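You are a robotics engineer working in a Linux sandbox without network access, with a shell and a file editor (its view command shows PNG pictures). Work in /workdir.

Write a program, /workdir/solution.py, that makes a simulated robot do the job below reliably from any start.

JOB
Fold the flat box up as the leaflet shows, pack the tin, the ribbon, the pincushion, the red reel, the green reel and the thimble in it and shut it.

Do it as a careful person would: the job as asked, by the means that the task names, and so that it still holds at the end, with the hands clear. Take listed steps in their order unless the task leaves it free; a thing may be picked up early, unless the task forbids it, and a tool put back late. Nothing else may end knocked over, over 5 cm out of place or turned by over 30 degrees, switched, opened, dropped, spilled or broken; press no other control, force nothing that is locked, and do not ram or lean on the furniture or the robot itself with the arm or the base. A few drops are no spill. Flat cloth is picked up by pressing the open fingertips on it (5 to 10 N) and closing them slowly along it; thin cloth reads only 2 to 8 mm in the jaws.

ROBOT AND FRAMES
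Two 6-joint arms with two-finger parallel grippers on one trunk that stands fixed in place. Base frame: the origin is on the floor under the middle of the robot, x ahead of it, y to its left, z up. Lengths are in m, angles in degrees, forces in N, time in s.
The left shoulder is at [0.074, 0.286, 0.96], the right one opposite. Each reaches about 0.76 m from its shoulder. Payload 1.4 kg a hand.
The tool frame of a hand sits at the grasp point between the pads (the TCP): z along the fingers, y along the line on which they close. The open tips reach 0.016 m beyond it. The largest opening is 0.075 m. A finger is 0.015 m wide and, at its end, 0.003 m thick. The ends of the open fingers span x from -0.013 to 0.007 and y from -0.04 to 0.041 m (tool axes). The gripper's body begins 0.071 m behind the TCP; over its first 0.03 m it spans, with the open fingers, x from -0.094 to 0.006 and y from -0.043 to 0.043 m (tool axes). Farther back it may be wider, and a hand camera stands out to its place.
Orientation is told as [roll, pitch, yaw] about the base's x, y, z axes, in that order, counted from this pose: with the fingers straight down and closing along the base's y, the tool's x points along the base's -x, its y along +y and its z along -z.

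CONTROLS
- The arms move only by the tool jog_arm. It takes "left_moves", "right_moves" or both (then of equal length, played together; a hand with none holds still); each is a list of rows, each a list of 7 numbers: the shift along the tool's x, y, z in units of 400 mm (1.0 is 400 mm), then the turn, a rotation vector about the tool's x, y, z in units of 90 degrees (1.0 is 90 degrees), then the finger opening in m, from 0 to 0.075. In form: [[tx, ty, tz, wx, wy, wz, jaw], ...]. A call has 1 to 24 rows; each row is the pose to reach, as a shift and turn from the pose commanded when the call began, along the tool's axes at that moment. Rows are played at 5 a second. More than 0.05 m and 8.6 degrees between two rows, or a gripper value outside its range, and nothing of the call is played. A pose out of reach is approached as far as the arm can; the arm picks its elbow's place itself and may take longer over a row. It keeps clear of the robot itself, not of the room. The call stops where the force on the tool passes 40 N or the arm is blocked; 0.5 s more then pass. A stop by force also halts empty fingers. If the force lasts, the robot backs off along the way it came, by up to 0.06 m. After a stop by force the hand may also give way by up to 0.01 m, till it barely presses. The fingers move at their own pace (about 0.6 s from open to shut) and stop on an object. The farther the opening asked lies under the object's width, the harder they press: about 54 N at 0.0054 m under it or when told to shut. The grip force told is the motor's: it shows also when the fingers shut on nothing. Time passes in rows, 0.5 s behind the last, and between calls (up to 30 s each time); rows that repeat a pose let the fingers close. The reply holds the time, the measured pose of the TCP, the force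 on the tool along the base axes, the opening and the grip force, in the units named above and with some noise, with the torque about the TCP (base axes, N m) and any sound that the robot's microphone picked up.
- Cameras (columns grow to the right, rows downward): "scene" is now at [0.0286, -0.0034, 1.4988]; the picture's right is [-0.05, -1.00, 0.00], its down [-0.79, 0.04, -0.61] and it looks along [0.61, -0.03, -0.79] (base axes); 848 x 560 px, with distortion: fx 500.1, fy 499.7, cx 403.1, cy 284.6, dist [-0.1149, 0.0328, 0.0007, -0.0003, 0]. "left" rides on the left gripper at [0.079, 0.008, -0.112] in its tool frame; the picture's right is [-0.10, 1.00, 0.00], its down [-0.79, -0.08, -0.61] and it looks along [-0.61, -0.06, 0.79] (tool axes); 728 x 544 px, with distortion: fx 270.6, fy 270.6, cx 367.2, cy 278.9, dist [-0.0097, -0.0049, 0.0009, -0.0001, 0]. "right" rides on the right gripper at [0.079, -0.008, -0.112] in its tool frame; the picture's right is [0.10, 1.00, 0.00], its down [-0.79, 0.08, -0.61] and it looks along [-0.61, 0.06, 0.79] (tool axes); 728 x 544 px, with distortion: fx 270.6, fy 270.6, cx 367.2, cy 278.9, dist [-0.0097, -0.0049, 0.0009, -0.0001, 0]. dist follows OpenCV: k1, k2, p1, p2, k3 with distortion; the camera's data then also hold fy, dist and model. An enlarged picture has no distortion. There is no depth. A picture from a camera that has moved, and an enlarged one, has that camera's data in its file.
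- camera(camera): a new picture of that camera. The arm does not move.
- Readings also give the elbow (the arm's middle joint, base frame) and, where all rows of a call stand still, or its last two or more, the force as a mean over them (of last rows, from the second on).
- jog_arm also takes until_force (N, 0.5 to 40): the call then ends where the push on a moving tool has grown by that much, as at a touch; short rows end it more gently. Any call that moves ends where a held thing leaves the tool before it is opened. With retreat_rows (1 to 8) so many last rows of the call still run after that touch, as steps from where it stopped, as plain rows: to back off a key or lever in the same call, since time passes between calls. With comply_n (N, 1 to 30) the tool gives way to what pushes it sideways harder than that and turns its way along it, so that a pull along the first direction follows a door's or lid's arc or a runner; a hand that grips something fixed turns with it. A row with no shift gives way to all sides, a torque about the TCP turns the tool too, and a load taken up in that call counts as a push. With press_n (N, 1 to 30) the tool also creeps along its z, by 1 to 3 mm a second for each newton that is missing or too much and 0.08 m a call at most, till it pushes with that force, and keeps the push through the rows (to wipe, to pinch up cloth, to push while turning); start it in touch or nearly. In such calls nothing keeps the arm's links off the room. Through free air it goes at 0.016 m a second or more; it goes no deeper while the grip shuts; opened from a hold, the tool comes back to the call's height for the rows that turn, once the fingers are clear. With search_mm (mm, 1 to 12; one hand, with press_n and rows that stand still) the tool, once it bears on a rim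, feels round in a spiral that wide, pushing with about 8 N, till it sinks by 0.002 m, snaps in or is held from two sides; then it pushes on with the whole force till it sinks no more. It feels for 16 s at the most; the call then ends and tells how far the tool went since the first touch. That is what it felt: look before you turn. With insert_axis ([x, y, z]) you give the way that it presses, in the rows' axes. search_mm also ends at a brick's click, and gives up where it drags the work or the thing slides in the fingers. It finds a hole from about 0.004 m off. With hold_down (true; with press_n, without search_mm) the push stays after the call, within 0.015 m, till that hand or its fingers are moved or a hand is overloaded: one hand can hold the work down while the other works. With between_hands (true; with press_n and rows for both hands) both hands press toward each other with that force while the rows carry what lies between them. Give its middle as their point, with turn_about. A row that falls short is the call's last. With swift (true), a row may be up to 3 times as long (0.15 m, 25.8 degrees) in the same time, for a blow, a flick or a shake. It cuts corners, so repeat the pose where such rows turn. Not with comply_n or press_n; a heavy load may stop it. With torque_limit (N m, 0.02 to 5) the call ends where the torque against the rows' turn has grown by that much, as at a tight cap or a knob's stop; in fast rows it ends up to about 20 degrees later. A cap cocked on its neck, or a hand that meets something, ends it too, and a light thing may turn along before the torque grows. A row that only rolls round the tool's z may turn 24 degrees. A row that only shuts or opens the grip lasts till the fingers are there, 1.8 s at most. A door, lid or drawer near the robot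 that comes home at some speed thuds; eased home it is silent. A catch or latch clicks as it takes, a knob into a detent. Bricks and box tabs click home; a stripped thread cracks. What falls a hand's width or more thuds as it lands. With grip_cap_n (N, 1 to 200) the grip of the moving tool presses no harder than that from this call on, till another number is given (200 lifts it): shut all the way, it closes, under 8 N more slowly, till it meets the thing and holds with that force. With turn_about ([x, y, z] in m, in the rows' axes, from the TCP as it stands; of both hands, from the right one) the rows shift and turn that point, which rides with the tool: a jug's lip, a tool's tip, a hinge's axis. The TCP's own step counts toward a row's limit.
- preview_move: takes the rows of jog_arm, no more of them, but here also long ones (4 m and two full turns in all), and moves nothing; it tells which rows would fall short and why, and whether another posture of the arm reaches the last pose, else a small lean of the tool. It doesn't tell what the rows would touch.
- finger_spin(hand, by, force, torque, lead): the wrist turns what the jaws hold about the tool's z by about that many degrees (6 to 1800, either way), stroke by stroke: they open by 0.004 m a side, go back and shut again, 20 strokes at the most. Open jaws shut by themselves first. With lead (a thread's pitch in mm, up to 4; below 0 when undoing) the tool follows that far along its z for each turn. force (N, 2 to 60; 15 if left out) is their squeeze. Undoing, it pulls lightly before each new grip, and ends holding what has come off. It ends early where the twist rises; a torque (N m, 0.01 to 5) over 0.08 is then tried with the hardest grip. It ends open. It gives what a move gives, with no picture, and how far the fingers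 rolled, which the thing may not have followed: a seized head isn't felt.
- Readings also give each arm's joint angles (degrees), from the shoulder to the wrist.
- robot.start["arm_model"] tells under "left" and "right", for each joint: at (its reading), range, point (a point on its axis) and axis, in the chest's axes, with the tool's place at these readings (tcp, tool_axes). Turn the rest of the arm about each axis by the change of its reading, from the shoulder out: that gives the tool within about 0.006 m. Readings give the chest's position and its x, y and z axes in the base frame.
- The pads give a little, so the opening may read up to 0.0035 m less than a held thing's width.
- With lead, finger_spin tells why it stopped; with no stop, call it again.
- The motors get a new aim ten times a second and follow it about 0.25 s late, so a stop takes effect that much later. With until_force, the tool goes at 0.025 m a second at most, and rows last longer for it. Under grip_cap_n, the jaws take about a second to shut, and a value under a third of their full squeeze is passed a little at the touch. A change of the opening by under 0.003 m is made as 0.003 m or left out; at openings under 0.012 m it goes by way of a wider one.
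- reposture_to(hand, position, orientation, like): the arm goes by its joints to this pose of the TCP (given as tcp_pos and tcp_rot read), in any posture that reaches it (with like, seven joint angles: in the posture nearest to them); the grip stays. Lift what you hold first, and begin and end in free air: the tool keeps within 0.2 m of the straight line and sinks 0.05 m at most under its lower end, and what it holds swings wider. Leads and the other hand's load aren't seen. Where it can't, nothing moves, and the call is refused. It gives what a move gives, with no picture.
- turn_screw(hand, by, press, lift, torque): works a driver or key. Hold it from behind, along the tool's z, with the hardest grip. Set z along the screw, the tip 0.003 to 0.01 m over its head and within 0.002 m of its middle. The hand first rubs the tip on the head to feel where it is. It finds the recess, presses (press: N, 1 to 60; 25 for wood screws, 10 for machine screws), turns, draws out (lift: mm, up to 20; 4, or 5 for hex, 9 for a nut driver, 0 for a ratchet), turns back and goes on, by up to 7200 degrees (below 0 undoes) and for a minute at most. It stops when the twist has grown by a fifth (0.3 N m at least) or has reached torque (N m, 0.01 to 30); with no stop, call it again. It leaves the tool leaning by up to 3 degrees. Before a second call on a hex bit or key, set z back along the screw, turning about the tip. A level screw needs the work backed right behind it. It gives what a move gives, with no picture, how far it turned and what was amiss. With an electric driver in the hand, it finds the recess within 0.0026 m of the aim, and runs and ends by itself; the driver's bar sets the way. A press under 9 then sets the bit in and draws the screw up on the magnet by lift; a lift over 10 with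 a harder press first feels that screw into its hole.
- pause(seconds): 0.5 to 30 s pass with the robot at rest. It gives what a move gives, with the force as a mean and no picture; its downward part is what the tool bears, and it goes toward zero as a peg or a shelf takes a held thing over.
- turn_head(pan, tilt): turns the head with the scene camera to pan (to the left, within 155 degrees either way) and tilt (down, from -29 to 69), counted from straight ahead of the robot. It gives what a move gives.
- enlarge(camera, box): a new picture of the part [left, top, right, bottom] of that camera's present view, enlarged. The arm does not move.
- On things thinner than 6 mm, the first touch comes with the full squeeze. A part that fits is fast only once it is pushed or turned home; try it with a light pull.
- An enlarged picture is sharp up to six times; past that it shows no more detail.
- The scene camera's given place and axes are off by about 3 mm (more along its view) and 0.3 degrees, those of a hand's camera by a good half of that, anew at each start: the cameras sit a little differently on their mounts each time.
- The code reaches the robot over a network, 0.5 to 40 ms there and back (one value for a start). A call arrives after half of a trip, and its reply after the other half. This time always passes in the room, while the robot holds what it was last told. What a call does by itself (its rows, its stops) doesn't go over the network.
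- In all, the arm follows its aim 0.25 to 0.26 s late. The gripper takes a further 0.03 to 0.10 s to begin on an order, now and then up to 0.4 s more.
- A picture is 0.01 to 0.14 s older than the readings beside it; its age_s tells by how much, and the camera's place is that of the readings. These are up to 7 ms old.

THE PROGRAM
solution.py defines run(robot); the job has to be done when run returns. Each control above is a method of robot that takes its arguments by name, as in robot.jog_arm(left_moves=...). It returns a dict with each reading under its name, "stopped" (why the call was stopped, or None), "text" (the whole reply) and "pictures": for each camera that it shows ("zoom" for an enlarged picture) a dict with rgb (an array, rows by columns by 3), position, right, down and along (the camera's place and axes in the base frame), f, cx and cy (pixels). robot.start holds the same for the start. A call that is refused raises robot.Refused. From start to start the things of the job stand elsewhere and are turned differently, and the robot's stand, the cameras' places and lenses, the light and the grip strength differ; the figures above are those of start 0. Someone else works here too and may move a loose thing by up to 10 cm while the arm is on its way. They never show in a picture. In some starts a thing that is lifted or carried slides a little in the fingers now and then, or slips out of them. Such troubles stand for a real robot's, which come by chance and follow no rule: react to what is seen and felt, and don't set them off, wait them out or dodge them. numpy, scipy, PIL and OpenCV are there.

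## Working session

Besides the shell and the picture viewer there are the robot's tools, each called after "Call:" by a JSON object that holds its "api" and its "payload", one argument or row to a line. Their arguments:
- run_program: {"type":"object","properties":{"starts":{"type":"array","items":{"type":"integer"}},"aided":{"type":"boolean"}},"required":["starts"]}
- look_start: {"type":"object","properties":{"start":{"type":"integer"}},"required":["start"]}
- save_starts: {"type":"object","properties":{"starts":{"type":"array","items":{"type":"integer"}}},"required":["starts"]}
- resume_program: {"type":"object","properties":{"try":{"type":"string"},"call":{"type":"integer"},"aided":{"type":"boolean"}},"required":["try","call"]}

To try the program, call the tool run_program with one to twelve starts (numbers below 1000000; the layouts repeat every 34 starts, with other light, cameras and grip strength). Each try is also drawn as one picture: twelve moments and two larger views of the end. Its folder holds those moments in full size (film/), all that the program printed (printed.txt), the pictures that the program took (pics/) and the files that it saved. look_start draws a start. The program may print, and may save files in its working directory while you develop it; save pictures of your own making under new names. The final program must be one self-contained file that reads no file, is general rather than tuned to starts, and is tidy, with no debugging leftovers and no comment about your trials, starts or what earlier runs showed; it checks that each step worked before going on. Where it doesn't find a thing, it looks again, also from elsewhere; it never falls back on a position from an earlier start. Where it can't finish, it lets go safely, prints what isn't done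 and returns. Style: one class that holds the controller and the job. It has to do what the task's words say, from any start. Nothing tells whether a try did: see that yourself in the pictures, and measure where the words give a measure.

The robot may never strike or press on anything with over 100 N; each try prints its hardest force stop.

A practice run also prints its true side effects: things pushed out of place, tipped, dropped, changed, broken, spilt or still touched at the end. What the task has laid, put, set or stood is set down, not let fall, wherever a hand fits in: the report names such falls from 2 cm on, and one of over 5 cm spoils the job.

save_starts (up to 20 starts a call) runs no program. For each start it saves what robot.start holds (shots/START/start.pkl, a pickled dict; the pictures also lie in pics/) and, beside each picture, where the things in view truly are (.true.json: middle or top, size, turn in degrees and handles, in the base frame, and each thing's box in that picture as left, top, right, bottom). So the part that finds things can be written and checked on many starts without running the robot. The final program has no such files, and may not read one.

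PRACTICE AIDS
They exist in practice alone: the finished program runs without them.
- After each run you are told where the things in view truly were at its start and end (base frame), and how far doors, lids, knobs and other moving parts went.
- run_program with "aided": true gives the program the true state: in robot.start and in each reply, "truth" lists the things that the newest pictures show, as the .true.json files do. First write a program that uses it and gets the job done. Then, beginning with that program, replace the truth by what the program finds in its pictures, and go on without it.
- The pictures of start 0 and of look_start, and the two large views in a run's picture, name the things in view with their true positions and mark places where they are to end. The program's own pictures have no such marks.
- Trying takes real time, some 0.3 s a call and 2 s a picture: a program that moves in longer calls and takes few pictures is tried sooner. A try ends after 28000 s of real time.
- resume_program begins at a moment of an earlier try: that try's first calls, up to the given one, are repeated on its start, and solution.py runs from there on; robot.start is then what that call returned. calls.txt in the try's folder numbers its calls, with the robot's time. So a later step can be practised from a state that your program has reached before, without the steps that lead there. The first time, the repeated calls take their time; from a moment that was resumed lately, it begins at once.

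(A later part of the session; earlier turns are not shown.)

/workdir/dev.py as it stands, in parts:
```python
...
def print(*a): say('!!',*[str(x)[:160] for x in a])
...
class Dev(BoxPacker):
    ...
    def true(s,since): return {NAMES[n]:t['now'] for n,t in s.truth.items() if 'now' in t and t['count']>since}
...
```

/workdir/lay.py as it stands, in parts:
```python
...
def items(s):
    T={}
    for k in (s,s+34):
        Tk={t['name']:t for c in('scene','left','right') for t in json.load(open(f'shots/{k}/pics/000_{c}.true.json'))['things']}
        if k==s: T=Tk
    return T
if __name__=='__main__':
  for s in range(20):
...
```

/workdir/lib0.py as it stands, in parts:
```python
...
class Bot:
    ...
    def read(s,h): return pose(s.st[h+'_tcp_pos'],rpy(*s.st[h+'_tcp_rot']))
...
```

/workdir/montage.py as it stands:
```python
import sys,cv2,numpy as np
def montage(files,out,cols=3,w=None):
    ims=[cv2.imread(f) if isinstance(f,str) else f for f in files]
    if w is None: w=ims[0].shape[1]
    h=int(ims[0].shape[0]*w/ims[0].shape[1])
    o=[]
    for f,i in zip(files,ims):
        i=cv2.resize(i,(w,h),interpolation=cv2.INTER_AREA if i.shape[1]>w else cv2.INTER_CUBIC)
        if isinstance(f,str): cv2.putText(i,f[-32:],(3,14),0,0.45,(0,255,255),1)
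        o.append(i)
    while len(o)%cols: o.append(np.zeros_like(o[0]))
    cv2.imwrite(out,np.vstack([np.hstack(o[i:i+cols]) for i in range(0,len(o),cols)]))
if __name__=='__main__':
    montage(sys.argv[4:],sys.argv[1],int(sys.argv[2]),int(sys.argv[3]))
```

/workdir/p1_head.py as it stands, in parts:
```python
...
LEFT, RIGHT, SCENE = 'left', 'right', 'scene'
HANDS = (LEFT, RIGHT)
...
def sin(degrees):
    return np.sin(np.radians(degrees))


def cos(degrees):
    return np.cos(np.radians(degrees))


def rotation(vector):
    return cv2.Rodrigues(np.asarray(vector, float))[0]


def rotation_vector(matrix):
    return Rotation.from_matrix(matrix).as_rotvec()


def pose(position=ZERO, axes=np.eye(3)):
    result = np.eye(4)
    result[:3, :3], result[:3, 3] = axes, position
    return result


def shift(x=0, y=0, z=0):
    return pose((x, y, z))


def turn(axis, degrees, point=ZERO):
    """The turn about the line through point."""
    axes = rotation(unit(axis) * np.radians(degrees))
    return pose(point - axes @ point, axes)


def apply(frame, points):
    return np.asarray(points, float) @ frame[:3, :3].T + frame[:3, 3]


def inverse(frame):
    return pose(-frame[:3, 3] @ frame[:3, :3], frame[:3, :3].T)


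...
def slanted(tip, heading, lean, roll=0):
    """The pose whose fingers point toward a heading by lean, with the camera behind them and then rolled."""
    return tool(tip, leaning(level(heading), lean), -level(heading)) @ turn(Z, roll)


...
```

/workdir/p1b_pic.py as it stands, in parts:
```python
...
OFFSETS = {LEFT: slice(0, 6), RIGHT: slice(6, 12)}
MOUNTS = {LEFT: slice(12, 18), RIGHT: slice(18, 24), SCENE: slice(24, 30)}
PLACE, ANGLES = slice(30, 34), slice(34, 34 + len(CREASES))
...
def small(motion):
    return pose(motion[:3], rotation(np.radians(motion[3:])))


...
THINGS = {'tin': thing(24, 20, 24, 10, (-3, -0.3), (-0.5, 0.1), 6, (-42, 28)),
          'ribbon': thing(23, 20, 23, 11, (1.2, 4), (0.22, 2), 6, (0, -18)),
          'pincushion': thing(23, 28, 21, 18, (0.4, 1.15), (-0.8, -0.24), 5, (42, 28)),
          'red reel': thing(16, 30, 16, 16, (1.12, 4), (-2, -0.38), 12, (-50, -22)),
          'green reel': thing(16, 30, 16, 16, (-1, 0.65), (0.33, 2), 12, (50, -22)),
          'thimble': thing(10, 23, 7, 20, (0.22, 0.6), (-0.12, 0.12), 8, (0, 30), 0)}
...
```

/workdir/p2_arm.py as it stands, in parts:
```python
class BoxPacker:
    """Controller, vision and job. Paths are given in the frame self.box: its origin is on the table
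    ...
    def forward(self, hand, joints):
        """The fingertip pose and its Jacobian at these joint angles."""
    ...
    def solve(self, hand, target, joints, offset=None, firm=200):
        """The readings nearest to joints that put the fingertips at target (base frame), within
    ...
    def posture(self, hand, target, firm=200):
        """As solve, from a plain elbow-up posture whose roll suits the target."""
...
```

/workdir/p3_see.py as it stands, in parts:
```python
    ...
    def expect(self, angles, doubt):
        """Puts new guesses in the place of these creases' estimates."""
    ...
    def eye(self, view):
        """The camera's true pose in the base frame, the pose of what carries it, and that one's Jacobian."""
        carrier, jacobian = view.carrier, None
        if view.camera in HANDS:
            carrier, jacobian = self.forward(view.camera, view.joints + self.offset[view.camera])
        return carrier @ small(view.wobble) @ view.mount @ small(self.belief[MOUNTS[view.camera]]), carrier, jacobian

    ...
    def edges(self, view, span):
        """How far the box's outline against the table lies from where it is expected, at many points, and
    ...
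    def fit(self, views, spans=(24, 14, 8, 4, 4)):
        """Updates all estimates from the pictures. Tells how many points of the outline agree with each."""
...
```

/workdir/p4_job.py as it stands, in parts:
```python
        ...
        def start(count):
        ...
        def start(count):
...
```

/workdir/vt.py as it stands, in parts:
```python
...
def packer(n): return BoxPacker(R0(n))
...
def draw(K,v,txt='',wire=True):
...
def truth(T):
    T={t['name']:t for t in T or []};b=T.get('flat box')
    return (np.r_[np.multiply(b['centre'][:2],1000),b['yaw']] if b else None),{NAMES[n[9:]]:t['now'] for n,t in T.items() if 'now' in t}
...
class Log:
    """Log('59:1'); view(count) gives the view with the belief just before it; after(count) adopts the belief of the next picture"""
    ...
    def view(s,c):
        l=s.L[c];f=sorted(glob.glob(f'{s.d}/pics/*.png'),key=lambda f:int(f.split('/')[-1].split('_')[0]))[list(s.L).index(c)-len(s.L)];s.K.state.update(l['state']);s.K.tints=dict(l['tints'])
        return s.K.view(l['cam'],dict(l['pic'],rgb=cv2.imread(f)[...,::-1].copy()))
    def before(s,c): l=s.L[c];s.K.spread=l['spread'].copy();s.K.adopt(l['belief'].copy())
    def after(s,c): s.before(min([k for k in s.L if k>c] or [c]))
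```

```bash
cd /workdir && cat > tmp/reach.py <<'E'
import pickle,numpy as np
exec(''.join(open(f).read() for f in('p1_head.py','p1b_pic.py','p2_arm.py','p3_see.py','p4_job.py','p5_pack.py')))
class R: start=pickle.load(open('shots/0/start.pkl','rb'))
K=BoxPacker(R);c=K.chain[RIGHT];np.set_printoptions(precision=1,suppress=True)
print(np.degrees(c['limits']),np.degrees(c['zero']),c['points'],c['tip'][:3,3],sep='\n')
for z in (12,20):
  for lean in (40,50,55,60,65,70,75,80):
    best=None
    for r in range(600,760,2):
        q,m=K.posture(RIGHT,slanted((74+r,-286,740+z),0,lean))
        if m<1: best=(r,np.degrees(q))
    print(z,lean,best)
import json,glob
for n in range(20):
    T=json.load(open(f'shots/{n}/pics/000_scene.true.json'))['things']
    d=sorted([(round(np.hypot(t['centre'][0]*1000-74,t['centre'][1]*1000+286)),t['name']) for t in T if t['name'] in THINGS])
    print(n,d[-2:],d[0])
E
python3 tmp/reach.py
```

```text
[[-148.  -88.    2.  -88.    2. -118.]
 [ 173.  118.  175.   88.  178.  118.]]
[-45.5   3.5  98.9  77.3  90.4 -45.1]
[[  59.9 -300.   919.2]
 [  73.9 -314.3  960.1]
 [  85.1 -325.6 1223.6]
 [ 261.6 -505.7 1229.7]
 [ 289.4 -534.2 1155.9]
 [ 261.7 -506.3 1120.4]]
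[ 220.5 -507.1  977. ]
12 40 (652, array([ 1.4, 85.5, 20.3, 34.2, 90.9,  1.1]))
12 50 (690, array([ 1.4, 93.2, 12. , 26.2, 91. ,  0.9]))
12 55 (704, array([ 1.4, 90.5, 19.4, 15.1, 91.1,  0.8]))
12 60 (718, array([ 1.4, 93.3, 17.5,  9.2, 91.2,  0.7]))
12 65 (730, array([ 1.4, 97.1, 13.8,  4.1, 91.2,  0.6]))
12 70 (738, array([ 1.4, 96.3, 19.8, -6.1, 91.3,  0.5]))
12 75 (744, array([  1.4,  97.9,  21.2, -14.1,  91.3,   0.3]))
12 80 (748, array([  1.4, 101. ,  19.6, -20.6,  91.3,   0.2]))
20 40 (652, array([ 1.4, 85.1, 19.3, 35.6, 90.9,  1.1]))
20 50 (690, array([ 1.4, 92. , 12. , 26.8, 91. ,  0.9]))
20 55 (706, array([ 1.4, 93.9, 12. , 20.3, 91.1,  0.8]))
20 60 (718, array([ 1.4, 90.9, 20.6,  8.5, 91.2,  0.7]))
20 65 (730, array([ 1.4, 93.5, 19.5,  2.1, 91.2,  0.6]))
20 70 (740, array([ 1.4, 98.4, 13.8, -2.1, 91.3,  0.5]))
20 75 (746, array([  1.4,  97.8,  19.5, -12.3,  91.3,   0.3]))
20 80 (750, array([  1.4, 100.3,  19.2, -19.5,  91.3,   0.2]))
0 [(608, 'tin'), (714, 'green reel')] (384, 'ribbon')
1 [(506, 'tin'), (590, 'ribbon')] (308, 'pincushion')
2 [(640, 'red reel'), (696, 'ribbon')] (313, 'thimble')
3 [(542, 'tin'), (646, 'ribbon')] (319, 'red reel')
4 [(502, 'pincushion'), (570, 'red reel')] (179, 'ribbon')
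5 [(514, 'tin'), (519, 'pincushion')] (256, 'green reel')
6 [(519, 'tin'), (619, 'green reel')] (268, 'thimble')
7 [(559, 'ribbon'), (578, 'pincushion')] (318, 'tin')
8 [(412, 'green reel'), (507, 'red reel')] (212, 'ribbon')
9 [(472, 'tin'), (485, 'ribbon')] (279, 'thimble')
10 [(552, 'tin'), (618, 'ribbon')] (260, 'thimble')
11 [(547, 'tin'), (574, 'ribbon')] (364, 'thimble')
12 [(548, 'tin'), (630, 'red reel')] (307, 'thimble')
13 [(645, 'thimble'), (651, 'green reel')] (373, 'pincushion')
14 [(504, 'pincushion'), (579, 'ribbon')] (241, 'tin')
15 [(598, 'green reel'), (679, 'ribbon')] (351, 'thimble')
16 [(595, 'red reel'), (662, 'pincushion')] (402, 'green reel')
17 [(600, 'thimble'), (618, 'red reel')] (379, 'pincushion')
18 [(501, 'ribbon'), (571, 'green reel')] (266, 'pincushion')
19 [(590, 'pincushion'), (656, 'green reel')] (275, 'thimble')
```

```bash
cd /workdir && cut -c1-200 runs/064_start34/dev.txt | head -70
```

```text
# bear 0 t0
   restate r(-111,-409,240.5) e(-0,0,-0) w75.1 f(0,-0,0)
  9 S (505,106,1.0) off(-7,0,1 y0.0) c [0]
  edge 338 leaflet 785 far 433 near 460 [ 0.6 -0.4  0.2 -0.9  0.9  2.6 -1.   0.3  0.2  1.4  0.  -3.3] [-1.3  5.6  0.6  0.8  0. ]
# room 44 t60
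  47 things tin[ 2 -7] rib[ 0 -5] pin[-3 -3] red[ 0 -5] gre[ 1 -8] thi[-3 -5]
# place 47 t62
 > placing the box 0 47
   69 dragged l(-69,366,10.5) e(2,1,4) w0.0 f(-0,-5,6) r(-62,-39,7.7) e(1,-4,1) w0.0 f(-1,-7,10) 
  80 S (442,200,1.2) off(-1,4,2 y0.8) c [0, 0, 0]
# far 80 t95
 > folding the far side 0 80
  85 g r [ 2.3 -0.9 -0.4] off(0,3,1 y0.8)
!! folding the far side: the left hand cannot reach [563. 195. 826.]
  104 S (441,199,1.2) off(-0,6,1 y0.8) fs=-1/nan fbe=1/nan ffe=-0/0 c [0, 0, 0]
 > folding the far side 1 104
  109 g r [ 1.8 -1.8 -0.3] off(1,4,1 y0.7)
  124 g l [-3.5 -1.3 -0.4] off(-2,4,1 y0.7)
   139 lift l(41,23,32.8) e(-43,11,-4) w50.5 f(7,-2,-1) fs=5 box(-6,6,1 y3 t0)
  152 S (440,201,3.7) off(-1,7,2 y0.3) fs=5/nan fbe=1/nan ffe=0/0 c [0, 0, 0]
 > folding the far side 2 152
  157 g r [ 1.5 -1.6 -0.1] off(0,5,2 y0.1)
!! folding the far side: the left hand cannot reach [563. 189. 825.]
  178 S (439,202,3.7) off(-1,6,1 y0.3) fs=4/nan fbe=1/nan ffe=-0/nan c [0, 0, 0]
 > folding the far side 3 178
  183 g r [ 0.9 -1.  -0.1] off(0,5,1 y0.0)
  196 g l [-2.  -1.2 -0.2] off(-2,4,1 y0.1)
   211 lift l(75,29,40.0) e(-10,7,2) w50.2 f(8,-1,0) ns=0 fs=69 box(-4,8,1 y3 t0)
  224 S (436,204,6.0) off(-2,8,1 y1.0) fs=30/nan fbe=1/nan ffe=0/0 c [0, 0, 0]
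 > folding the far side 4 224
  229 g r [ 1.2 -2.  -0. ] off(-0,6,2 y0.7)
  240 g l [-1.2  0.1  0. ] off(-1,6,1 y0.8)
   264 over l(39,33,25.7) e(1,5,0) w29.4 f(9,1,7) fbe=-16 fs=142 ffe=-16 box(-4,7,1 y3 t0)
  277 S (434,205,8.1) off(-1,8,2 y0.9) fs=84/nan fbe=-4/nan ffe=-4/-4 c [0, 0, 0]
# near 277 t265
 > folding the near side 0 277
 > placing the box 0 277
  282 g l [-0.8  0.2 -0. ] off(-2,9,2 y0.9)
  305 S (465,206,0.3) off(-1,8,2 y0.7) c [0, 0, 0]
  310 g r [ 0.1 -2.8 -0.4] off(-1,6,2 y0.8)
  323 g l [-1.1  0.7 -0.1] off(-2,7,2 y0.8)
   336 tipped l(16,26,147.6) e(4,6,-1) w2.2 f(5,0,-3) bac=7 ns=29 fro=-4 fs=93 box(-30,12,70 y4 t43)
  357 S (469,205,-0.1) off(-2,9,2 y1.1) ns=14/nan nbe=0/nan nfe=1/1 c [0, 0, 0]
 > folding the near side 1 357
  362 g r [-0.1 -2.3 -0.3] off(-2,6,2 y1.3)
  373 g l [0.5 1.9 0.1] off(-2,7,1 y1.0)
   397 over l(-32,29,32.2) e(7,1,6) w29.7 f(-8,-1,9) nbe=-29 ns=147 box(-1,7,1 y0 t0)
  410 S (470,205,-0.2) off(-2,9,2 y0.2) ns=87/nan nbe=-13/nan nfe=-13/-13 c [0, 0, 0]
# ears 410 t382
 > folding the near back ear 0 410
 > placing the box 0 410
  415 g l [-0.4 -0.1 -0. ] off(-2,8,2 y0.3)
  440 S (431,207,1.2) off(-1,6,2 y0.8) c [0, 0, 0]
  445 g r [-0.8  1.6  0.3] off(-3,8,2 y1.2)
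  458 g l [ 0.9 -0.6 -0. ] off(-2,7,2 y1.0)
   473 ear l(-73,22,32.4) e(-4,0,0) w1.9 f(3,-2,-3) nbe=158 box(-6,8,3 y2 t0)
  494 S (427,207,2.1) off(-1,7,2 y0.9) c [0, 0, 0]
 > folding the far back ear 0 494
  499 g r [-0.5  1.1  0.2] off(-2,9,2 y1.3)
  510 g l [ 0.7 -3.  -0.1] off(-2,7,2 y0.9)
   519 ear l(63,25,32.7) e(-6,3,1) w2.4 f(-5,2,2) fbe=152 fs=89 box(-5,7,2 y2 t1)
  538 S (424,206,3.4) off(-1,8,2 y0.6) c [0, 0, 0]
 > folding the near front ear 0 538
  543 g r [-0.2  1.3  0.1] off(-2,9,2 y0.9)
  554 g l [ 0.9 -0.1  0.1] off(-1,9,2 y0.7)
   569 ear l(-69,-19,34.4) e(-0,3,2) w1.9 f(1,-0,0) nfe=157 box(-4,8,2 y2 t1)
  590 S (421,206,4.3) off(-1,7,2 y0.7) c [0, 0, 0]
 > folding the far front ear 0 590
  595 g r [0.6 1.3 0.1] off(-1,8,2 y1.1)
  612 g l [-0.2  0.6 -0. ] off(-1,9,2 y1.0)
```

```bash
cd /workdir && awk '/# front/,0' runs/064_start34/dev.txt | cut -c1-170 | grep -vE " g [lr] " | head -110
```

```text
# front 642 t611
 > folding the front wall 0 642
   668 up r(-44,-83,80.1) e(1,8,7) w44.8 f(-5,-6,1) nbe=97 inn=5 fro=88 top=5 box(5,15,10 y7 t4)
   673 over r(-37,-59,43.6) e(8,-4,-4) w64.5 f(-2,-8,6) nbe=99 inn=13 nfe=102 fro=91 top=71 box(8,20,4 y10 t1)
   686 down r(-54,-62,14.3) e(-9,-3,-5) w50.5 f(1,3,6) inn=39 fro=89 top=97 box(-5,1,3 y10 t0)
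   699 squeezed r(-55,-60,10.8) e(-10,-1,-0) w9.2 f(2,1,27) box(8,13,3 y0 t0)
   heard click, click 707
   710 squeezed r(-51,-61,13.1) e(-6,-2,2) w8.9 f(1,2,26) box(10,11,3 y0 t0)
  723 S (435,212,3.0) off(-2,8,3 y1.0) c [0, 0, 0]
# fw 723 t685
 > folding the far wing 0 723
 > placing the box 0 723
  745 S (429,60,0.9) off(-0,9,3 y1.1) c [0, 0, 0]
   770 tipped r(16,-64,103.5) e(2,-1,0) w8.6 f(-8,-5,-1) fw=38 box(23,8,59 y1 t39)
  789 S (429,62,1.4) off(1,8,3 y0.6) fw=18/nan c [0, 0, 0]
 > folding the far wing 1 789
   833 over l(38,204,15.4) e(-1,1,-3) w30.0 f(2,2,0) fw=167 box(2,8,3 y1 t0)
  846 S (428,63,1.6) off(1,7,3 y0.4) fw=99/nan c [0, 0, 0]
# nw 846 t803
 > folding the near wing 0 846
 > placing the box 0 846
  874 S (454,58,1.1) off(1,8,3 y0.9) c [0, 0, 0]
   901 tipped r(-35,-65,93.5) e(1,-2,2) w8.6 f(2,3,-2) nw=42 box(-25,5,65 y-0 t47)
  920 S (449,64,1.9) off(1,8,3 y1.1) nw=22/21 c [0, 0, 0]
 > folding the near wing 1 920
   960 over l(-33,203,18.7) e(5,0,0) w30.2 f(-5,-2,3) nw=163 box(1,8,3 y1 t0)
  975 S (450,64,1.9) off(1,8,3 y1.1) nw=97/97 c [0, 0, 0]
# flap 975 t923
 > folding the flap 0 975
 > placing the box 0 975
  1001 S (435,56,0.3) off(-0,8,3 y0.7) c [0, 0, 0]
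   1034 lift l(-8,244,39.8) e(-0,6,10) w50.5 f(1,7,1) fla=52 box(1,7,3 y1 t0)
  1047 S (435,57,0.3) off(0,7,3 y0.7) top=76/80 fla=23/23 c [0, 0, 0]
 > folding the flap 1 1047
   1081 over l(11,212,30.6) e(3,-1,2) w30.0 f(-4,5,2) fla=121 box(1,7,3 y1 t0)
  1094 S (435,57,0.3) off(0,7,3 y0.7) top=76/80 fla=70/70 c [0, 0, 0]
# back 1094 t1033
 > folding the back wall 0 1094
   1125 back r(-14,-66,19.3) e(-4,-3,-3) w8.6 f(1,-0,15) bac=90 fbe=90 top=81 box(0,4,2 y0 t0)
  1142 S (435,55,0.0) off(0,9,2 y1.0) bac=45/nan c [0, 0, 0]
# pack 1142 t1099
  1147 S (436,58,0.2) off(-1,6,2 y0.8) c [0]
  1150 things tin[  0 -10] rib[-2 -7] pin[-6 -6] red[-2 -9] gre[ -1 -12] thi[-5 -8]
 > packing the tin 0 1150
   way tin [ 680. -247.] (30, 0, 0) 0 jaw 75 room 30 head 5
   seen [-6.2 -0.1]
   1160 picked r(240,-305,6.3) e(-0,1,0) w46.7 f(-9,-1,1) box(-1,6,2 y1 t0)
   1174 set r(-43,27,11.6) e(-1,-1,2) w46.7 f(0,-0,7) box(2,3,2 y1 t0)
  1187 S (432,57,-0.4) off(-1,6,2 y0.4) c [0]
  1190 things rib[-2 -7] pin[-6 -6] red[-2 -9] gre[ -1 -12] thi[-5 -8] in:tin[-41  27  12]
 > packing the ribbon 0 1190
   way ribbon [ 440. -184.] (30, 0, 0) 0 jaw 75 room 11 head -3
   seen [-1.9  0.8]
   1206 picked r(10,-243,5.4) e(-1,-3,-1) w45.1 f(-8,-2,8) top=81 box(-1,6,2 y0 t0)
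   1224 set r(-2,-19,8.8) e(-2,-1,0) w45.1 f(0,-1,6) top=81 box(3,6,2 y0 t0)
  1237 S (432,57,-0.4) off(-1,6,2 y0.4) c [0]
  1240 things pin[-6 -6] red[-2 -9] gre[ -1 -12] thi[-5 -8] in:rib[ -2 -21  12]
 > packing the pincushion 0 1240
   way pincushion [ 457. -261.] (30, 0, 0) 0 jaw 75 room 30 head 6
   seen [-5.5 -0.3]
   1256 picked r(31,-317,4.9) e(5,0,-0) w44.3 f(-6,-2,7) top=81 box(-1,6,2 y0 t0)
   1274 set r(40,26,9.2) e(-2,-2,1) w44.3 f(0,0,4) top=81 box(3,6,2 y-0 t0)
  1287 S (433,57,-0.3) off(-1,6,2 y0.3) c [0]
  1290 things red[-2 -9] gre[ -1 -12] thi[-5 -8] in:pin[37 23 16]
 > packing the red reel 0 1290
   way red reel [ 586. -199.] (30, 0, 0) 0 jaw 62 room 14 head 11
   seen [-2.8  0.1]
   1300 picked r(157,-253,12.6) e(2,1,1) w31.1 f(-5,-1,1) top=81 box(-1,6,2 y0 t0)
   1316 set r(-52,-23,18.3) e(-2,-1,3) w31.1 f(0,-2,6) top=81 box(2,2,2 y0 t0)
  1329 S (433,57,-0.3) off(-1,6,2 y0.3) c [0]
  1332 things gre[ -1 -12] thi[-5 -8] in:red[-49 -27  17]
 > packing the green reel 0 1332
   way green reel [ 786. -268.] (55, 0, 0) 15 jaw 62 room 2 head 13
   seen [0.1 1.1]
   1342 picked r(339,-324,14.9) e(-2,0,-6) w0.0 f(-2,-1,2) top=81 box(-1,6,2 y0 t0)
!! packing the green reel: the fingers hold 0 mm instead of the green reel
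  1347 S (433,57,-0.3) off(-1,6,2 y0.3) top=76/81 c [0]
  1350 things gre[ -2 -11] thi[-5 -8] in:red[-49 -27  17]
 > packing the green reel 1 1350
   way green reel [ 792. -271.] (55, 0, 0) 15 jaw 62 room 2 head -8
   seen [ 4.3 -2.8]
!! packing the green reel: the right hand cannot reach [ 782. -272.  760.]
  1360 S (433,57,-0.3) off(-1,6,2 y0.3) top=76/81 c [0]
  1363 things gre[ -2 -11] thi[-5 -8] in:red[-49 -27  17]
 > packing the green reel 2 1363
   way green reel [ 792. -271.] (55, 0, 0) 15 jaw 62 room 2 head 12
   seen [-0.   0.9]
!! packing the green reel: the right hand cannot reach [ 784. -272.  760.]
  1373 S (433,57,-0.3) off(-1,6,2 y0.3) top=76/81 c [0]
  1376 things gre[ -2 -11] thi[-5 -8] in:red[-49 -27  17]
 > packing the green reel 3 1376
   way green reel [ 792. -271.] (55, 0, 0) 15 jaw 62 room 2 head -8
   seen [-1.6 -1.7]
   1390 picked r(339,-328,10.7) e(-3,-3,-10) w0.0 f(-1,1,0) top=81 box(-1,6,2 y0 t0)
!! packing the green reel: the fingers hold 0 mm instead of the green reel
  1397 S (433,57,-0.3) off(-1,6,2 y0.3) top=76/81 c [0]
  1400 things gre[ -1 -11] thi[-4 -9] in:red[-49 -27  17]
 > packing the green reel 4 1400
   way green reel [ 793. -271.] (55, 0, 0) 15 jaw 62 room 2 head 2
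   seen [-6.7 -1. ]
   1412 picked r(345,-330,22.1) e(1,-2,1) w0.0 f(-6,0,2) box(-1,6,2 y0 t0)
!! packing the green reel: the fingers hold 0 mm instead of the green reel
  1419 S (433,57,-0.3) off(-1,6,2 y0.3) top=76/81 c [0]
  1422 things gre[ -1 -12] thi[-4 -8] in:red[-49 -27  17]
 > packing the green reel 5 1422
FAILED packing the green reel
```

```bash
cd /workdir && cat > tmp/g14.py <<'E'
exec(open('vt.py').read())
G=Log(sys.argv[1]);K=G.K;cs=[c for c in G.L if c<46];print([(c,G.L[c]['cam']) for c in cs])
hv=[c for c in cs if G.L[c]['cam'] in HANDS][:8];G.before(hv[0]);V=[G.view(c) for c in hv];O=[]
T=truth(G.L[cs[0]]['truth'])[0];print('truth',T)
for i,v in enumerate(V):
    n=K.fit([v],(48,36,24,14,8,4,4)[2*bool(i%4):]);print(i,v.camera,n,len(v.debug[2]),K.belief[PLACE][[0,1,3]]-T,K.belief[OFFSETS[v.camera]],'m',K.belief[MOUNTS[v.camera]],'w',v.wobble,'s',K.belief[MOUNTS[SCENE]]);O.append(draw(K,v,str(i)))
montage(O,'tmp/m1.png',4,450)
E
python3 tmp/g14.py 64:14
```

```text
[(8, 'scene'), (9, 'scene'), (12, 'left'), (17, 'left'), (20, 'left'), (25, 'left'), (30, 'right'), (33, 'right'), (36, 'right'), (39, 'right'), (44, 'scene')]
truth [336. 217. 138.]
0 left [173] 175 [-6.1 -0.8  0.1] [-0.4  1.1 -0.2  2.9 -1.2 -0.1] m [ 0.2  0.  -1.3 -0.  -0.  -0. ] w [ 0.1  0.3 -0.3  0.1 -0.1 -0. ] s [ 0.9  1.4 -8.7 -0.   0.1 -0.2]
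1 left [144] 144 [-13.    1.7   0.3] [-1.1  1.  -0.3  4.  -0.5 -1. ] m [ 0.4  0.3  0.4 -0.1  0.1  0.1] w [-0.3  0.3 -0.  -0.3  0.   0.1] s [ -0.3   3.1 -11.1  -0.2   0.   -0.2]
2 left [97] 100 [-15.9   0.6   0.3] [-1.1  1.  -0.3  4.4 -0.4 -0.9] m [-0.3  0.4  1.1 -0.2  0.1  0.1] w [-1.  -0.7 -0.1 -0.1 -0.3  0. ] s [ -0.1   3.5 -12.5  -0.3   0.   -0.2]
3 left [141] 141 [-19.1   1.4   0.4] [-1.1  0.3  0.4  4.4 -0.3 -0.8] m [-0.9 -0.7  2.3 -0.1  0.   0.1] w [ 0.8 -2.1  1.7  0.2  0.1  0.2] s [  0.1   4.2 -13.3  -0.3  -0.   -0.3]
4 right [139] 151 [-17.3   4.5   0.9] [ 1.4 -1.6  0.8 -0.6 -0.3  0.4] m [ 0.4 -0.2 -0.5 -0.  -0.  -0. ] w [ 0.4  0.7  0.1  0.1 -0.1 -0. ] s [ -0.4   2.6 -11.8  -0.3  -0.2  -0.6]
5 right [122] 123 [-16.5   5.8   1.1] [ 1.9 -1.1  1.1 -1.5 -0.4  1.1] m [ 0.2 -0.6 -4.1  0.  -0.1 -0.1] w [0.9 0.1 0.4 0.1 0.  0.2] s [ -0.6   1.9 -11.2  -0.3  -0.2  -0.7]
6 right [119] 119 [-15.5   6.9   1.4] [ 2.  -0.8  0.9 -1.9 -0.3  0.8] m [-0.  -0.6 -4.5 -0.  -0.  -0. ] w [ 0.9 -0.4  1.1  0.2 -0.1 -0.2] s [ -0.5   1.5 -10.4  -0.2  -0.3  -0.8]
7 right [163] 164 [-15.4   7.2   1.4] [ 2.  -0.9  1.3 -2.2 -0.2  1. ] m [ 0.3 -0.2 -4.  -0.   0.  -0. ] w [-0.1  1.   0.6 -0.1  0.2  0.2] s [ -0.6   1.4 -10.4  -0.2  -0.3  -0.8]
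```

View /workdir/tmp/m1.png

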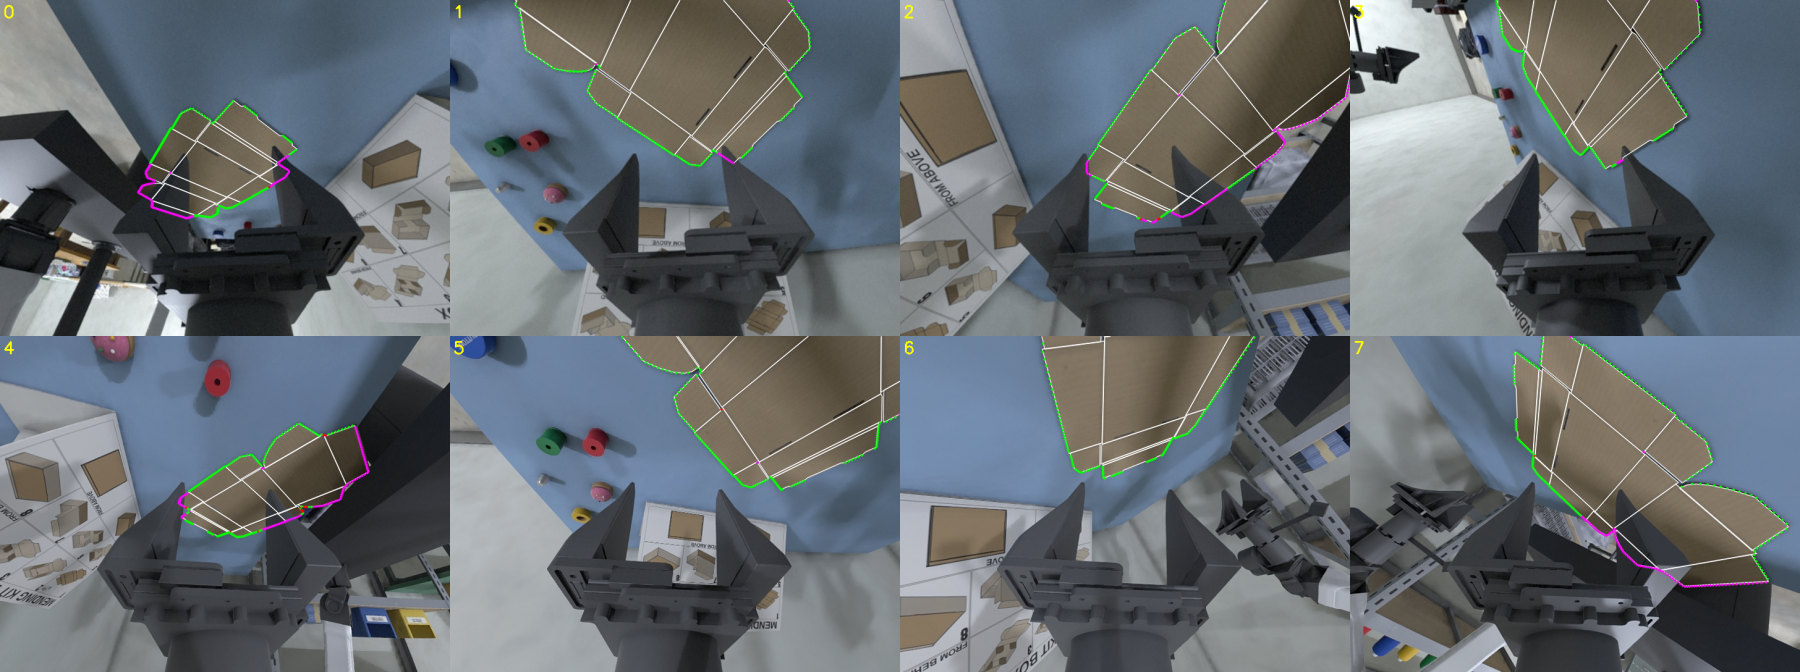

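```bash
cd /workdir && cat > tmp/cal.py <<'E'
# true hand-camera poses from logged pictures with the box at its true place
exec(open('vt.py').read())
r=sys.argv[1];G=Log(r);K=G.K;D=[];cs=list(G.L);first=[c for c in cs if G.L[c]['cam'] in HANDS][7]
for c in cs:
    l=G.L[c]
    if l['cam'] not in HANDS: continue
    last=[k for k in cs if c<=k<=c+1 and('survey' in G.L[k] or 'glance' in G.L[k])]
    if not last and c>first: continue
    T=[t for t in l['truth'] or [] if t['name']=='flat box']
    if not T or abs(T[0]['tilt'])>.6: continue
    v=G.view(c);G.after(last[0] if last else first+8);t=T[0]
    if not last: G.before(min(k for k in cs if k>first+8))
    for n,a in truth(l['truth'])[1].items(): K.expect({n:a},.7)
    box0=K.box.copy();b=K.belief
    # fit the picture with a free camera about the believed box, then move the pair to the true box
    K.spread[:34]=0;K.spread[:,:34]=0;K.spread[:34,:34]=np.eye(34)*1e-6
    WOBBLE=np.array([15,15,15,3,3,3.]);n=K.fit([v],(14,8,4,4,4))[0]
    if n<50: continue
    m,rows,w=K.edges(v,4);ok=np.abs(m)<1.5;A=np.c_[rows[ok][:,MOUNTS[v.camera]],rows[ok][:,ANGLES]];I=A.T@A*.7;I[6:,6:]+=np.diag(1/np.maximum(np.diag(l['spread'])[ANGLES],.3).clip(0,4));I[:6,:6]+=np.eye(6)*1e-3
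    C=np.linalg.inv(I)[:6,:6]
    true=shift(t['centre'][0]*1000,t['centre'][1]*1000,740)@turn(Z,t['yaw'])
    D.append(dict(c=c,hand=v.camera,q=v.joints,mount=v.mount,eye=true@inverse(K.box)@K.eye(v)[0],C=C,n=n,kind='g' if 'glance' in l else 's' if last else 'c',t=(t['centre'],t['yaw'])))
pickle.dump((K.chain,D),open('tmp/cal_%s.pkl'%r.replace(':','_'),'wb'));print(r,len(D),D[3]['t'],D[-1]['t'])
E
(for r in 64:14 64:3 60:3; do python3 tmp/cal.py $r; done) & (for r in 64:34 60:19 64:4; do python3 tmp/cal.py $r; done); wait
```

```text
64:14 50 ([0.402, 0.224, 0.742], 3.0) ([0.408, 0.217, 0.742], -2.0)
64:34 87 ([0.441, 0.205, 0.742], 2.0) ([0.432, 0.063, 0.741], 0.0)
64:3 87 ([0.461, 0.24, 0.741], 45.0) ([0.427, 0.29, 0.742], 2.0)
60:19 68 ([0.4, 0.225, 0.742], 0.0) ([0.396, 0.108, 0.742], 2.0)
60:3 24 ([0.461, 0.24, 0.741], 45.0) ([0.453, 0.228, 0.742], 41.0)
64:4 15 ([0.366, 0.056, 0.741], 6.0) ([0.355, 0.237, 0.741], 3.0)
```

```bash
cd /workdir && cat > tmp/cal2.py <<'E'
exec(open('vt.py').read())
from scipy.optimize import least_squares
K=packer(19);SETS=[]
for f in sorted(glob.glob('tmp/cal_*.pkl')):
    ch,D=pickle.load(open(f,'rb'))
    for h in HANDS:
        d=[x for x in D if x['hand']==h]
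        if len(d)>11: SETS.append((f[8:-4],h,ch,d))
def links(c,q):
    T=np.eye(4);P=[];A=[]
    for p,a,d in zip(c['points'],c['axes'],q-c['zero']):
        P.append(apply(T,p));A.append(T[:3,:3]@a);R=rotation(a*d);T=T@pose(p-R@p,R)
    return T@c['tip'],np.array(P),np.array(A)
def grav(c,q):
    T,P,A=links(c,q);M=[((P[1]+P[2])/2,1.0,1),((P[2]+P[3])/2,.9,2),((P[3]+P[4])/2,.4,3),(P[5],.35,4),(apply(T,(-10,0,-110)),.75,5)]
    return np.array([sum(np.cross(p-P[j],-Z*m*9.81)@A[j] for p,m,k in M if k>=j) for j in range(6)])/1000
def lin(ch,h,x):
    K.chain=ch;F,J=K.forward(h,x['q']+x.get('o',0));E=F@x['mount'];e=inverse(E)@x['eye'];r=np.r_[e[:3,3],np.degrees(rotation_vector(e[:3,:3]))]
    R=E[:3,:3].T;Jc=np.vstack([R@np.radians(J[:3]+np.cross(J[3:].T,E[:3,3]-F[:3,3]).T),R@J[3:]])
    tip=apply(inverse(E),F[:3,3]);Tp=np.c_[np.eye(3),-np.radians(np.cross(np.eye(3),tip))]  # error at the tip, camera axes
    B=np.vstack([np.c_[R,R@np.radians(np.cross(np.eye(3),E[:3,3]-ch[h]['points'][0]).T)],np.c_[0*R,R]])
    return r,Jc,R.T@np.c_[np.eye(3),np.radians(np.cross(np.eye(3),tip).T)],B
def run(model,show=False):
    out=[];
    for name,h,ch,d in SETS:
        o=np.zeros(6)
        for it in range(2):
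            A=[];b=[];W=[];TP=[]
            for x in d:
                x['o']=np.radians(o);r,J,Tp,B=lin(ch,h,x);g=grav(ch[h],x['q']);qd=x['q']-np.radians([0,40,85,45,90,0]);cols=[J,np.eye(6)];pri=[[2,2,2,3,3,3],[.9,.9,2.5,.15,.15,.15]]
                if 'flex' in model: cols+=[J*g];pri+=[[.01,.3,.3,1,1,3]]
                if 'play' in model: cols+=[J*np.tanh(g/np.array([1,.5,.5,.1,.1,.02]))];pri+=[[.01,1,1,1,1,1]]
                if 'scale' in model: cols+=[J*qd];pri+=[[1]*6]
                if 'sin' in model: cols+=[J*np.sin(x['q']),J*np.cos(x['q'])];pri+=[[1]*12]
                if 'base' in model: cols+=[B];pri+=[[4,4,4,.5,.5,.5]]
                if 'tool' in model: pri[1]=[3,3,3,1,1,1]
                L=np.linalg.inv(np.linalg.cholesky(x['C']+np.diag([.8,.8,.8,.2,.2,.2])**2+B[:,5:]@B[:,5:].T*0));A.append(np.hstack(cols));b.append(r+J@o);W.append(L);TP.append(Tp)
            pri=np.concatenate(pri);w=np.ones(len(d))
            for _ in range(5):
                H=np.diag(pri**-2.)+sum(k*(L@a).T@(L@a) for k,a,L in zip(w,A,W));p=np.linalg.solve(H,sum(k*(L@a).T@(L@r) for k,a,L,r in zip(w,A,W,b)))
                res=[r-a@p for a,r in zip(A,b)];chi=np.array([np.sum((L@r)**2) for L,r in zip(W,res)]);w=1/(1+chi/15)
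            o=p[:6]
        tip=np.array([T@r for T,r in zip(TP,res)]);out.append((np.median(chi),np.mean(np.minimum(chi,40)),*np.percentile(np.abs(tip),80,axis=0)))
        if show: print(name,h[0],len(d),'%.1f'%np.median(chi),*[str(p[i:i+6].round(2).tolist()).replace(',','') for i in range(0,len(p),6)])
    print(model,np.mean(out,0))
if __name__=='__main__':
    run('',1)
    for m in('flex','play','scale','sin','base','tool','flex play','flex play base','flex play scale base tool sin'): run(m)
E
python3 tmp/cal2.py
```

```text
60_19 l 36 3.4 [-0.1 0.34 0.01 -0.31 0.59 3.68] [0.82 0.35 -0.07 -0.09 -0.14 -0.18]
60_19 r 32 7.7 [-1.83 2.76 -2.29 4.63 -0.78 2.77] [0.14 1.16 -5.16 0.34 0.1 0.07]
60_3 l 12 5.4 [0.01 -1.99 3.5 -4.06 0.56 0.33] [-0.64 -0.52 -7.42 -0.37 -0.06 -0.0]
60_3 r 12 5.7 [-1.34 0.51 0.35 1.44 -2.21 -2.06] [-0.24 0.64 2.48 -0.08 0.1 0.09]
64_14 l 27 9.1 [0.61 3.25 -3.87 5.64 -0.87 -0.43] [5.42 -0.47 2.76 -0.1 0.4 -0.09]
64_14 r 23 5.8 [0.52 -1.79 2.79 -3.3 0.26 1.06] [1.19 0.15 -2.57 -0.23 0.02 -0.07]
64_3 l 44 3.2 [-0.34 -1.95 3.27 -4.03 0.47 0.22] [-2.91 1.38 -7.44 -0.28 -0.06 0.17]
64_3 r 43 3.1 [-1.54 1.2 -0.75 2.22 -2.77 -2.53] [0.12 1.58 1.07 -0.06 0.14 0.08]
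64_34 l 41 3.8 [-0.12 -0.49 1.51 -1.9 0.7 2.57] [-0.93 2.29 -3.83 -0.17 -0.0 0.06]
64_34 r 46 8.3 [-0.76 1.2 -1.18 1.99 -0.51 -3.86] [1.24 1.29 -0.07 0.11 0.16 0.01]
 [5.5 9.2 1.9 2.5 1.7]
flex [4.9 8.1 1.8 2.3 1.4]
play [5.3 8.7 1.8 2.2 1.6]
scale [4.4 7.5 1.7 1.5 1.2]
sin [4.3 7.1 1.6 1.5 1.2]
base [3.4 5.3 1.6 1.2 0.9]
tool [5.3 8.9 2.1 2.3 1.5]
flex play [4.6 7.8 1.7 2.2 1.4]
flex play base [3.  4.8 1.5 1.1 0.8]
flex play scale base tool sin [2.4 4.1 1.4 1.  0.8]
```

```bash
cd /workdir && cat > tmp/cal3.py <<'E'
src=open('tmp/cal2.py').read().split("if __name__")[0].replace("[4,4,4,.5,.5,.5]","[10,10,5,.5,.5,.5]");exec(src)
run('base',1)
for name,h,ch,d in SETS: print(name,h,ch[h]['points'][0],ch[h]['points'][1],np.linalg.norm(np.diff(ch[h]['points'],axis=0),axis=1),np.linalg.norm(ch[h]['tip'][:3,3]-ch[h]['points'][5]).round(1),d[0]['mount'][:3,3])
E
python3 tmp/cal3.py
```

```text
60_19 l 36 2.4 [0.21 0.09 0.3 -0.33 0.49 4.04] [0.1 0.89 0.23 -0.08 -0.15 -0.13] [1.59 3.22 -1.06 0.09 -0.07 -0.01]
60_19 r 32 5.1 [-0.24 1.0 1.2 3.28 -0.64 4.52] [0.43 -1.46 -2.92 -0.12 0.05 0.02] [17.32 -4.37 1.58 -0.27 -1.02 -0.01]
60_3 l 12 4.4 [0.58 0.44 1.38 -3.88 0.79 1.05] [-0.55 -0.4 -2.82 -0.22 -0.04 0.01] [-8.38 3.61 4.64 -0.06 -0.88 -0.04]
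60_3 r 12 2.9 [-0.33 0.64 -0.16 1.64 -2.49 -0.93] [-0.1 0.27 2.56 -0.05 0.04 0.03] [6.37 -7.83 -2.41 -0.27 -0.45 -0.02]
64_14 l 27 3.2 [0.29 0.77 1.81 3.41 -0.63 -0.11] [-1.43 -0.02 0.43 -0.05 -0.07 0.05] [23.44 5.9 1.14 0.27 -1.08 -0.02]
64_14 r 23 4.5 [-0.46 0.32 0.59 -2.5 -0.51 0.27] [0.88 -0.29 -3.25 -0.13 0.04 -0.04] [-9.41 2.15 1.9 0.01 -0.69 -0.03]
64_3 l 44 2.1 [-0.01 0.79 0.88 -3.61 0.67 0.51] [-0.47 0.74 -3.46 -0.06 -0.03 0.01] [-10.12 -0.53 3.58 0.11 -1.08 0.0]
64_3 r 43 1.9 [-0.75 0.99 -0.18 1.87 -2.96 -1.43] [-0.52 -0.49 1.87 -0.14 0.14 0.14] [6.35 -4.82 0.43 -0.42 -0.87 -0.05]
64_34 l 41 3.0 [0.22 -0.01 0.78 -1.61 0.75 2.93] [-0.08 1.43 -1.8 -0.05 -0.02 -0.02] [-3.23 2.61 -0.35 -0.09 -0.36 -0.01]
64_34 r 46 4.3 [-0.05 0.29 0.66 1.4 -0.76 -2.95] [1.35 -0.86 -0.41 -0.04 0.14 -0.0] [9.12 -0.78 0.02 -0.4 -0.85 -0.0]
base [3.4 5.3 1.6 1.1 0.9]
60_19 left [ 60.  300.  919.2] [ 76.9 289.3 960.1] [ 45.5 264.  252.2  83.9  53. ] 149.2 [  81.3    7.1 -125. ]
60_19 right [  59.8 -300.   919.2] [  77.9 -291.4  960.1] [ 45.5 264.  252.3  83.9  53. ] 149.2 [  81.5   -7.5 -123.8]
60_3 left [ 60.1 300.1 919.1] [ 79.9 297.2 960. ] [ 45.5 264.  252.2  83.9  53. ] 149.2 [  81.7    7.1 -125. ]
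60_3 right [  59.9 -299.9  919.1] [  77.2 -310.   960. ] [ 45.5 264.  252.3  83.9  52.9] 149.3 [  81.4   -8.1 -124.3]
64_14 left [ 59.9 300.  919.1] [ 74.3 286.1 960. ] [ 45.5 264.  252.3  83.9  53. ] 149.3 [  81.7    7.3 -125. ]
64_14 right [  59.7 -300.   919.1] [  75.  -312.9  960. ] [ 45.5 264.  252.3  83.9  53. ] 149.2 [  81.5   -7.9 -124.1]
64_3 left [ 60.1 300.1 919.1] [ 79.9 297.2 960. ] [ 45.5 264.  252.2  83.9  53. ] 149.2 [  81.8    7.1 -125.1]
64_3 right [  59.9 -299.9  919.1] [  77.2 -310.   960. ] [ 45.5 264.  252.3  83.9  52.9] 149.3 [  81.6   -7.8 -124.4]
64_34 left [ 60.2 300.1 919.2] [ 74.2 285.8 960.1] [ 45.5 264.  252.2  83.9  53. ] 149.2 [  81.4    7.2 -124.9]
64_34 right [  60.  -299.9  919.2] [  79.7 -296.5  960.1] [ 45.5 264.  252.3  83.9  53. ] 149.2 [  81.9   -7.5 -123.8]
```

```bash
cd /workdir && cat > tmp/cal4.py <<'E'
src=open('tmp/cal2.py').read().split("if __name__")[0].replace("[4,4,4,.5,.5,.5]","[15,15,5,.5,1,.01]").replace("        if show:","        PS.append(p)\n        if show:");PS=[];exec(src)
run('base');PS=np.array(PS);print('mean',PS.mean(0).round(2).tolist());print('std',PS.std(0).round(2).tolist())
def tiperr(ch,h,p,q):
    K.chain=ch;P0=ch[h]['points'][0];F=shift(*P0)@small(p[12:18])@shift(*-P0)@K.forward(h,q+np.radians(p[:6]))[0];return (F-K.forward(h,q)[0])[:3,3]
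K.offset={h:np.zeros(6) for h in HANDS}
for x in (250,350,450,550):
  for dy in (0,150,300):
    row=[]
    for z,lean in ((760,0),(760,30),(900,0)):
        E=[]
        for (name,h,ch,d),p in zip(SETS,PS):
            K.chain=ch;s=1 if h==LEFT else -1;q,m=K.posture(h,slanted((x,s*(300-dy),z),0,lean));E.append(tiperr(ch,h,p,q)*(1,s,1))
        row+=[np.mean(E,0),np.std(E,0)]
    print(x,dy,*row)
E
python3 tmp/cal4.py
```

```text
base [3.3 5.3 1.5 1.1 0.9]
mean [-0.03, 0.73, 0.68, -0.01, -0.54, 0.83, -0.06, -0.01, -0.95, -0.08, 0.0, 0.01, 3.38, -0.12, 0.75, -0.03, -0.92, -0.0]
std [0.41, 0.41, 0.59, 2.6, 1.28, 2.29, 0.71, 0.83, 2.07, 0.06, 0.09, 0.07, 11.0, 4.31, 1.98, 0.18, 0.37, 0.0]
250 0 [-1.9  1.3  0.7] [2.2 1.8 1.6] [-2.1  1.3 -0.5] [2.2 1.8 5.1] [-0.8  1.  -0.5] [1.6 1.7 1.4]
250 150 [-1.4  5.8 -0.3] [1.3 7.8 1.2] [-0.5  7.8 -1.5] [ 2.3 10.4  5.1] [-0.9  3.8 -1.2] [1.4 7.1 1.3]
250 300 [ 0.3  7.8 -2.4] [ 2.7 11.3  1.1] [ 1.5  9.3 -3.5] [ 5.  13.1  4.7] [-0.   5.1 -3. ] [ 2.9 10.5  1.4]
350 0 [-1.6  1.3  0.6] [2.1 1.3 1.6] [-2.1  1.3 -0.3] [2.1 1.3 5.7] [-0.7  1.  -0.1] [1.6 1.2 1.4]
350 150 [-1.4  4.6 -0.1] [1.4 6.  1.3] [-1.5  5.9 -1.3] [1.3 7.6 5.8] [-0.8  3.  -0.8] [1.3 5.5 1.3]
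350 300 [-0.1  6.4 -1.9] [1.5 9.5 1.2] [ 0.2  7.9 -3.1] [ 2.8 11.1  5.5] [-0.   4.1 -2.3] [1.8 8.8 1.3]
450 0 [-1.   1.4  0.5] [1.8 1.1 1.6] [-1.9  1.4 -0.3] [2.  1.2 5.9] [-0.2  1.1  0.1] [1.5 0.9 1.5]
450 150 [-0.9  3.7 -0.1] [1.4 4.9 1.4] [-1.6  4.7 -1.2] [1.3 5.9 6.1] [-0.2  2.4 -0.4] [1.3 4.4 1.3]
450 300 [ 0.5  5.  -1.6] [1.3 8.1 1.3] [-0.2  6.6 -2.8] [1.7 9.3 6.1] [ 0.5  3.2 -1.7] [1.6 7.6 1.8]
550 0 [0.5 1.4 0.4] [1.8 1.4 1.7] [-1.4  1.4 -0.5] [1.7 1.4 6.1] [0.8 1.1 0.2] [1.8 1.1 1.8]
550 150 [ 0.7  2.9 -0.1] [1.7 4.3 1.5] [-1.2  3.9 -1.3] [1.2 4.9 6.3] [ 0.6  2.  -0.3] [1.7 4.  2.1]
550 300 [ 0.8  4.2 -1.2] [1.5 7.1 1.5] [-0.   5.4 -2.7] [1.2 8.  6.4] [ 0.8  3.  -1.3] [1.6 6.8 2.6]
```

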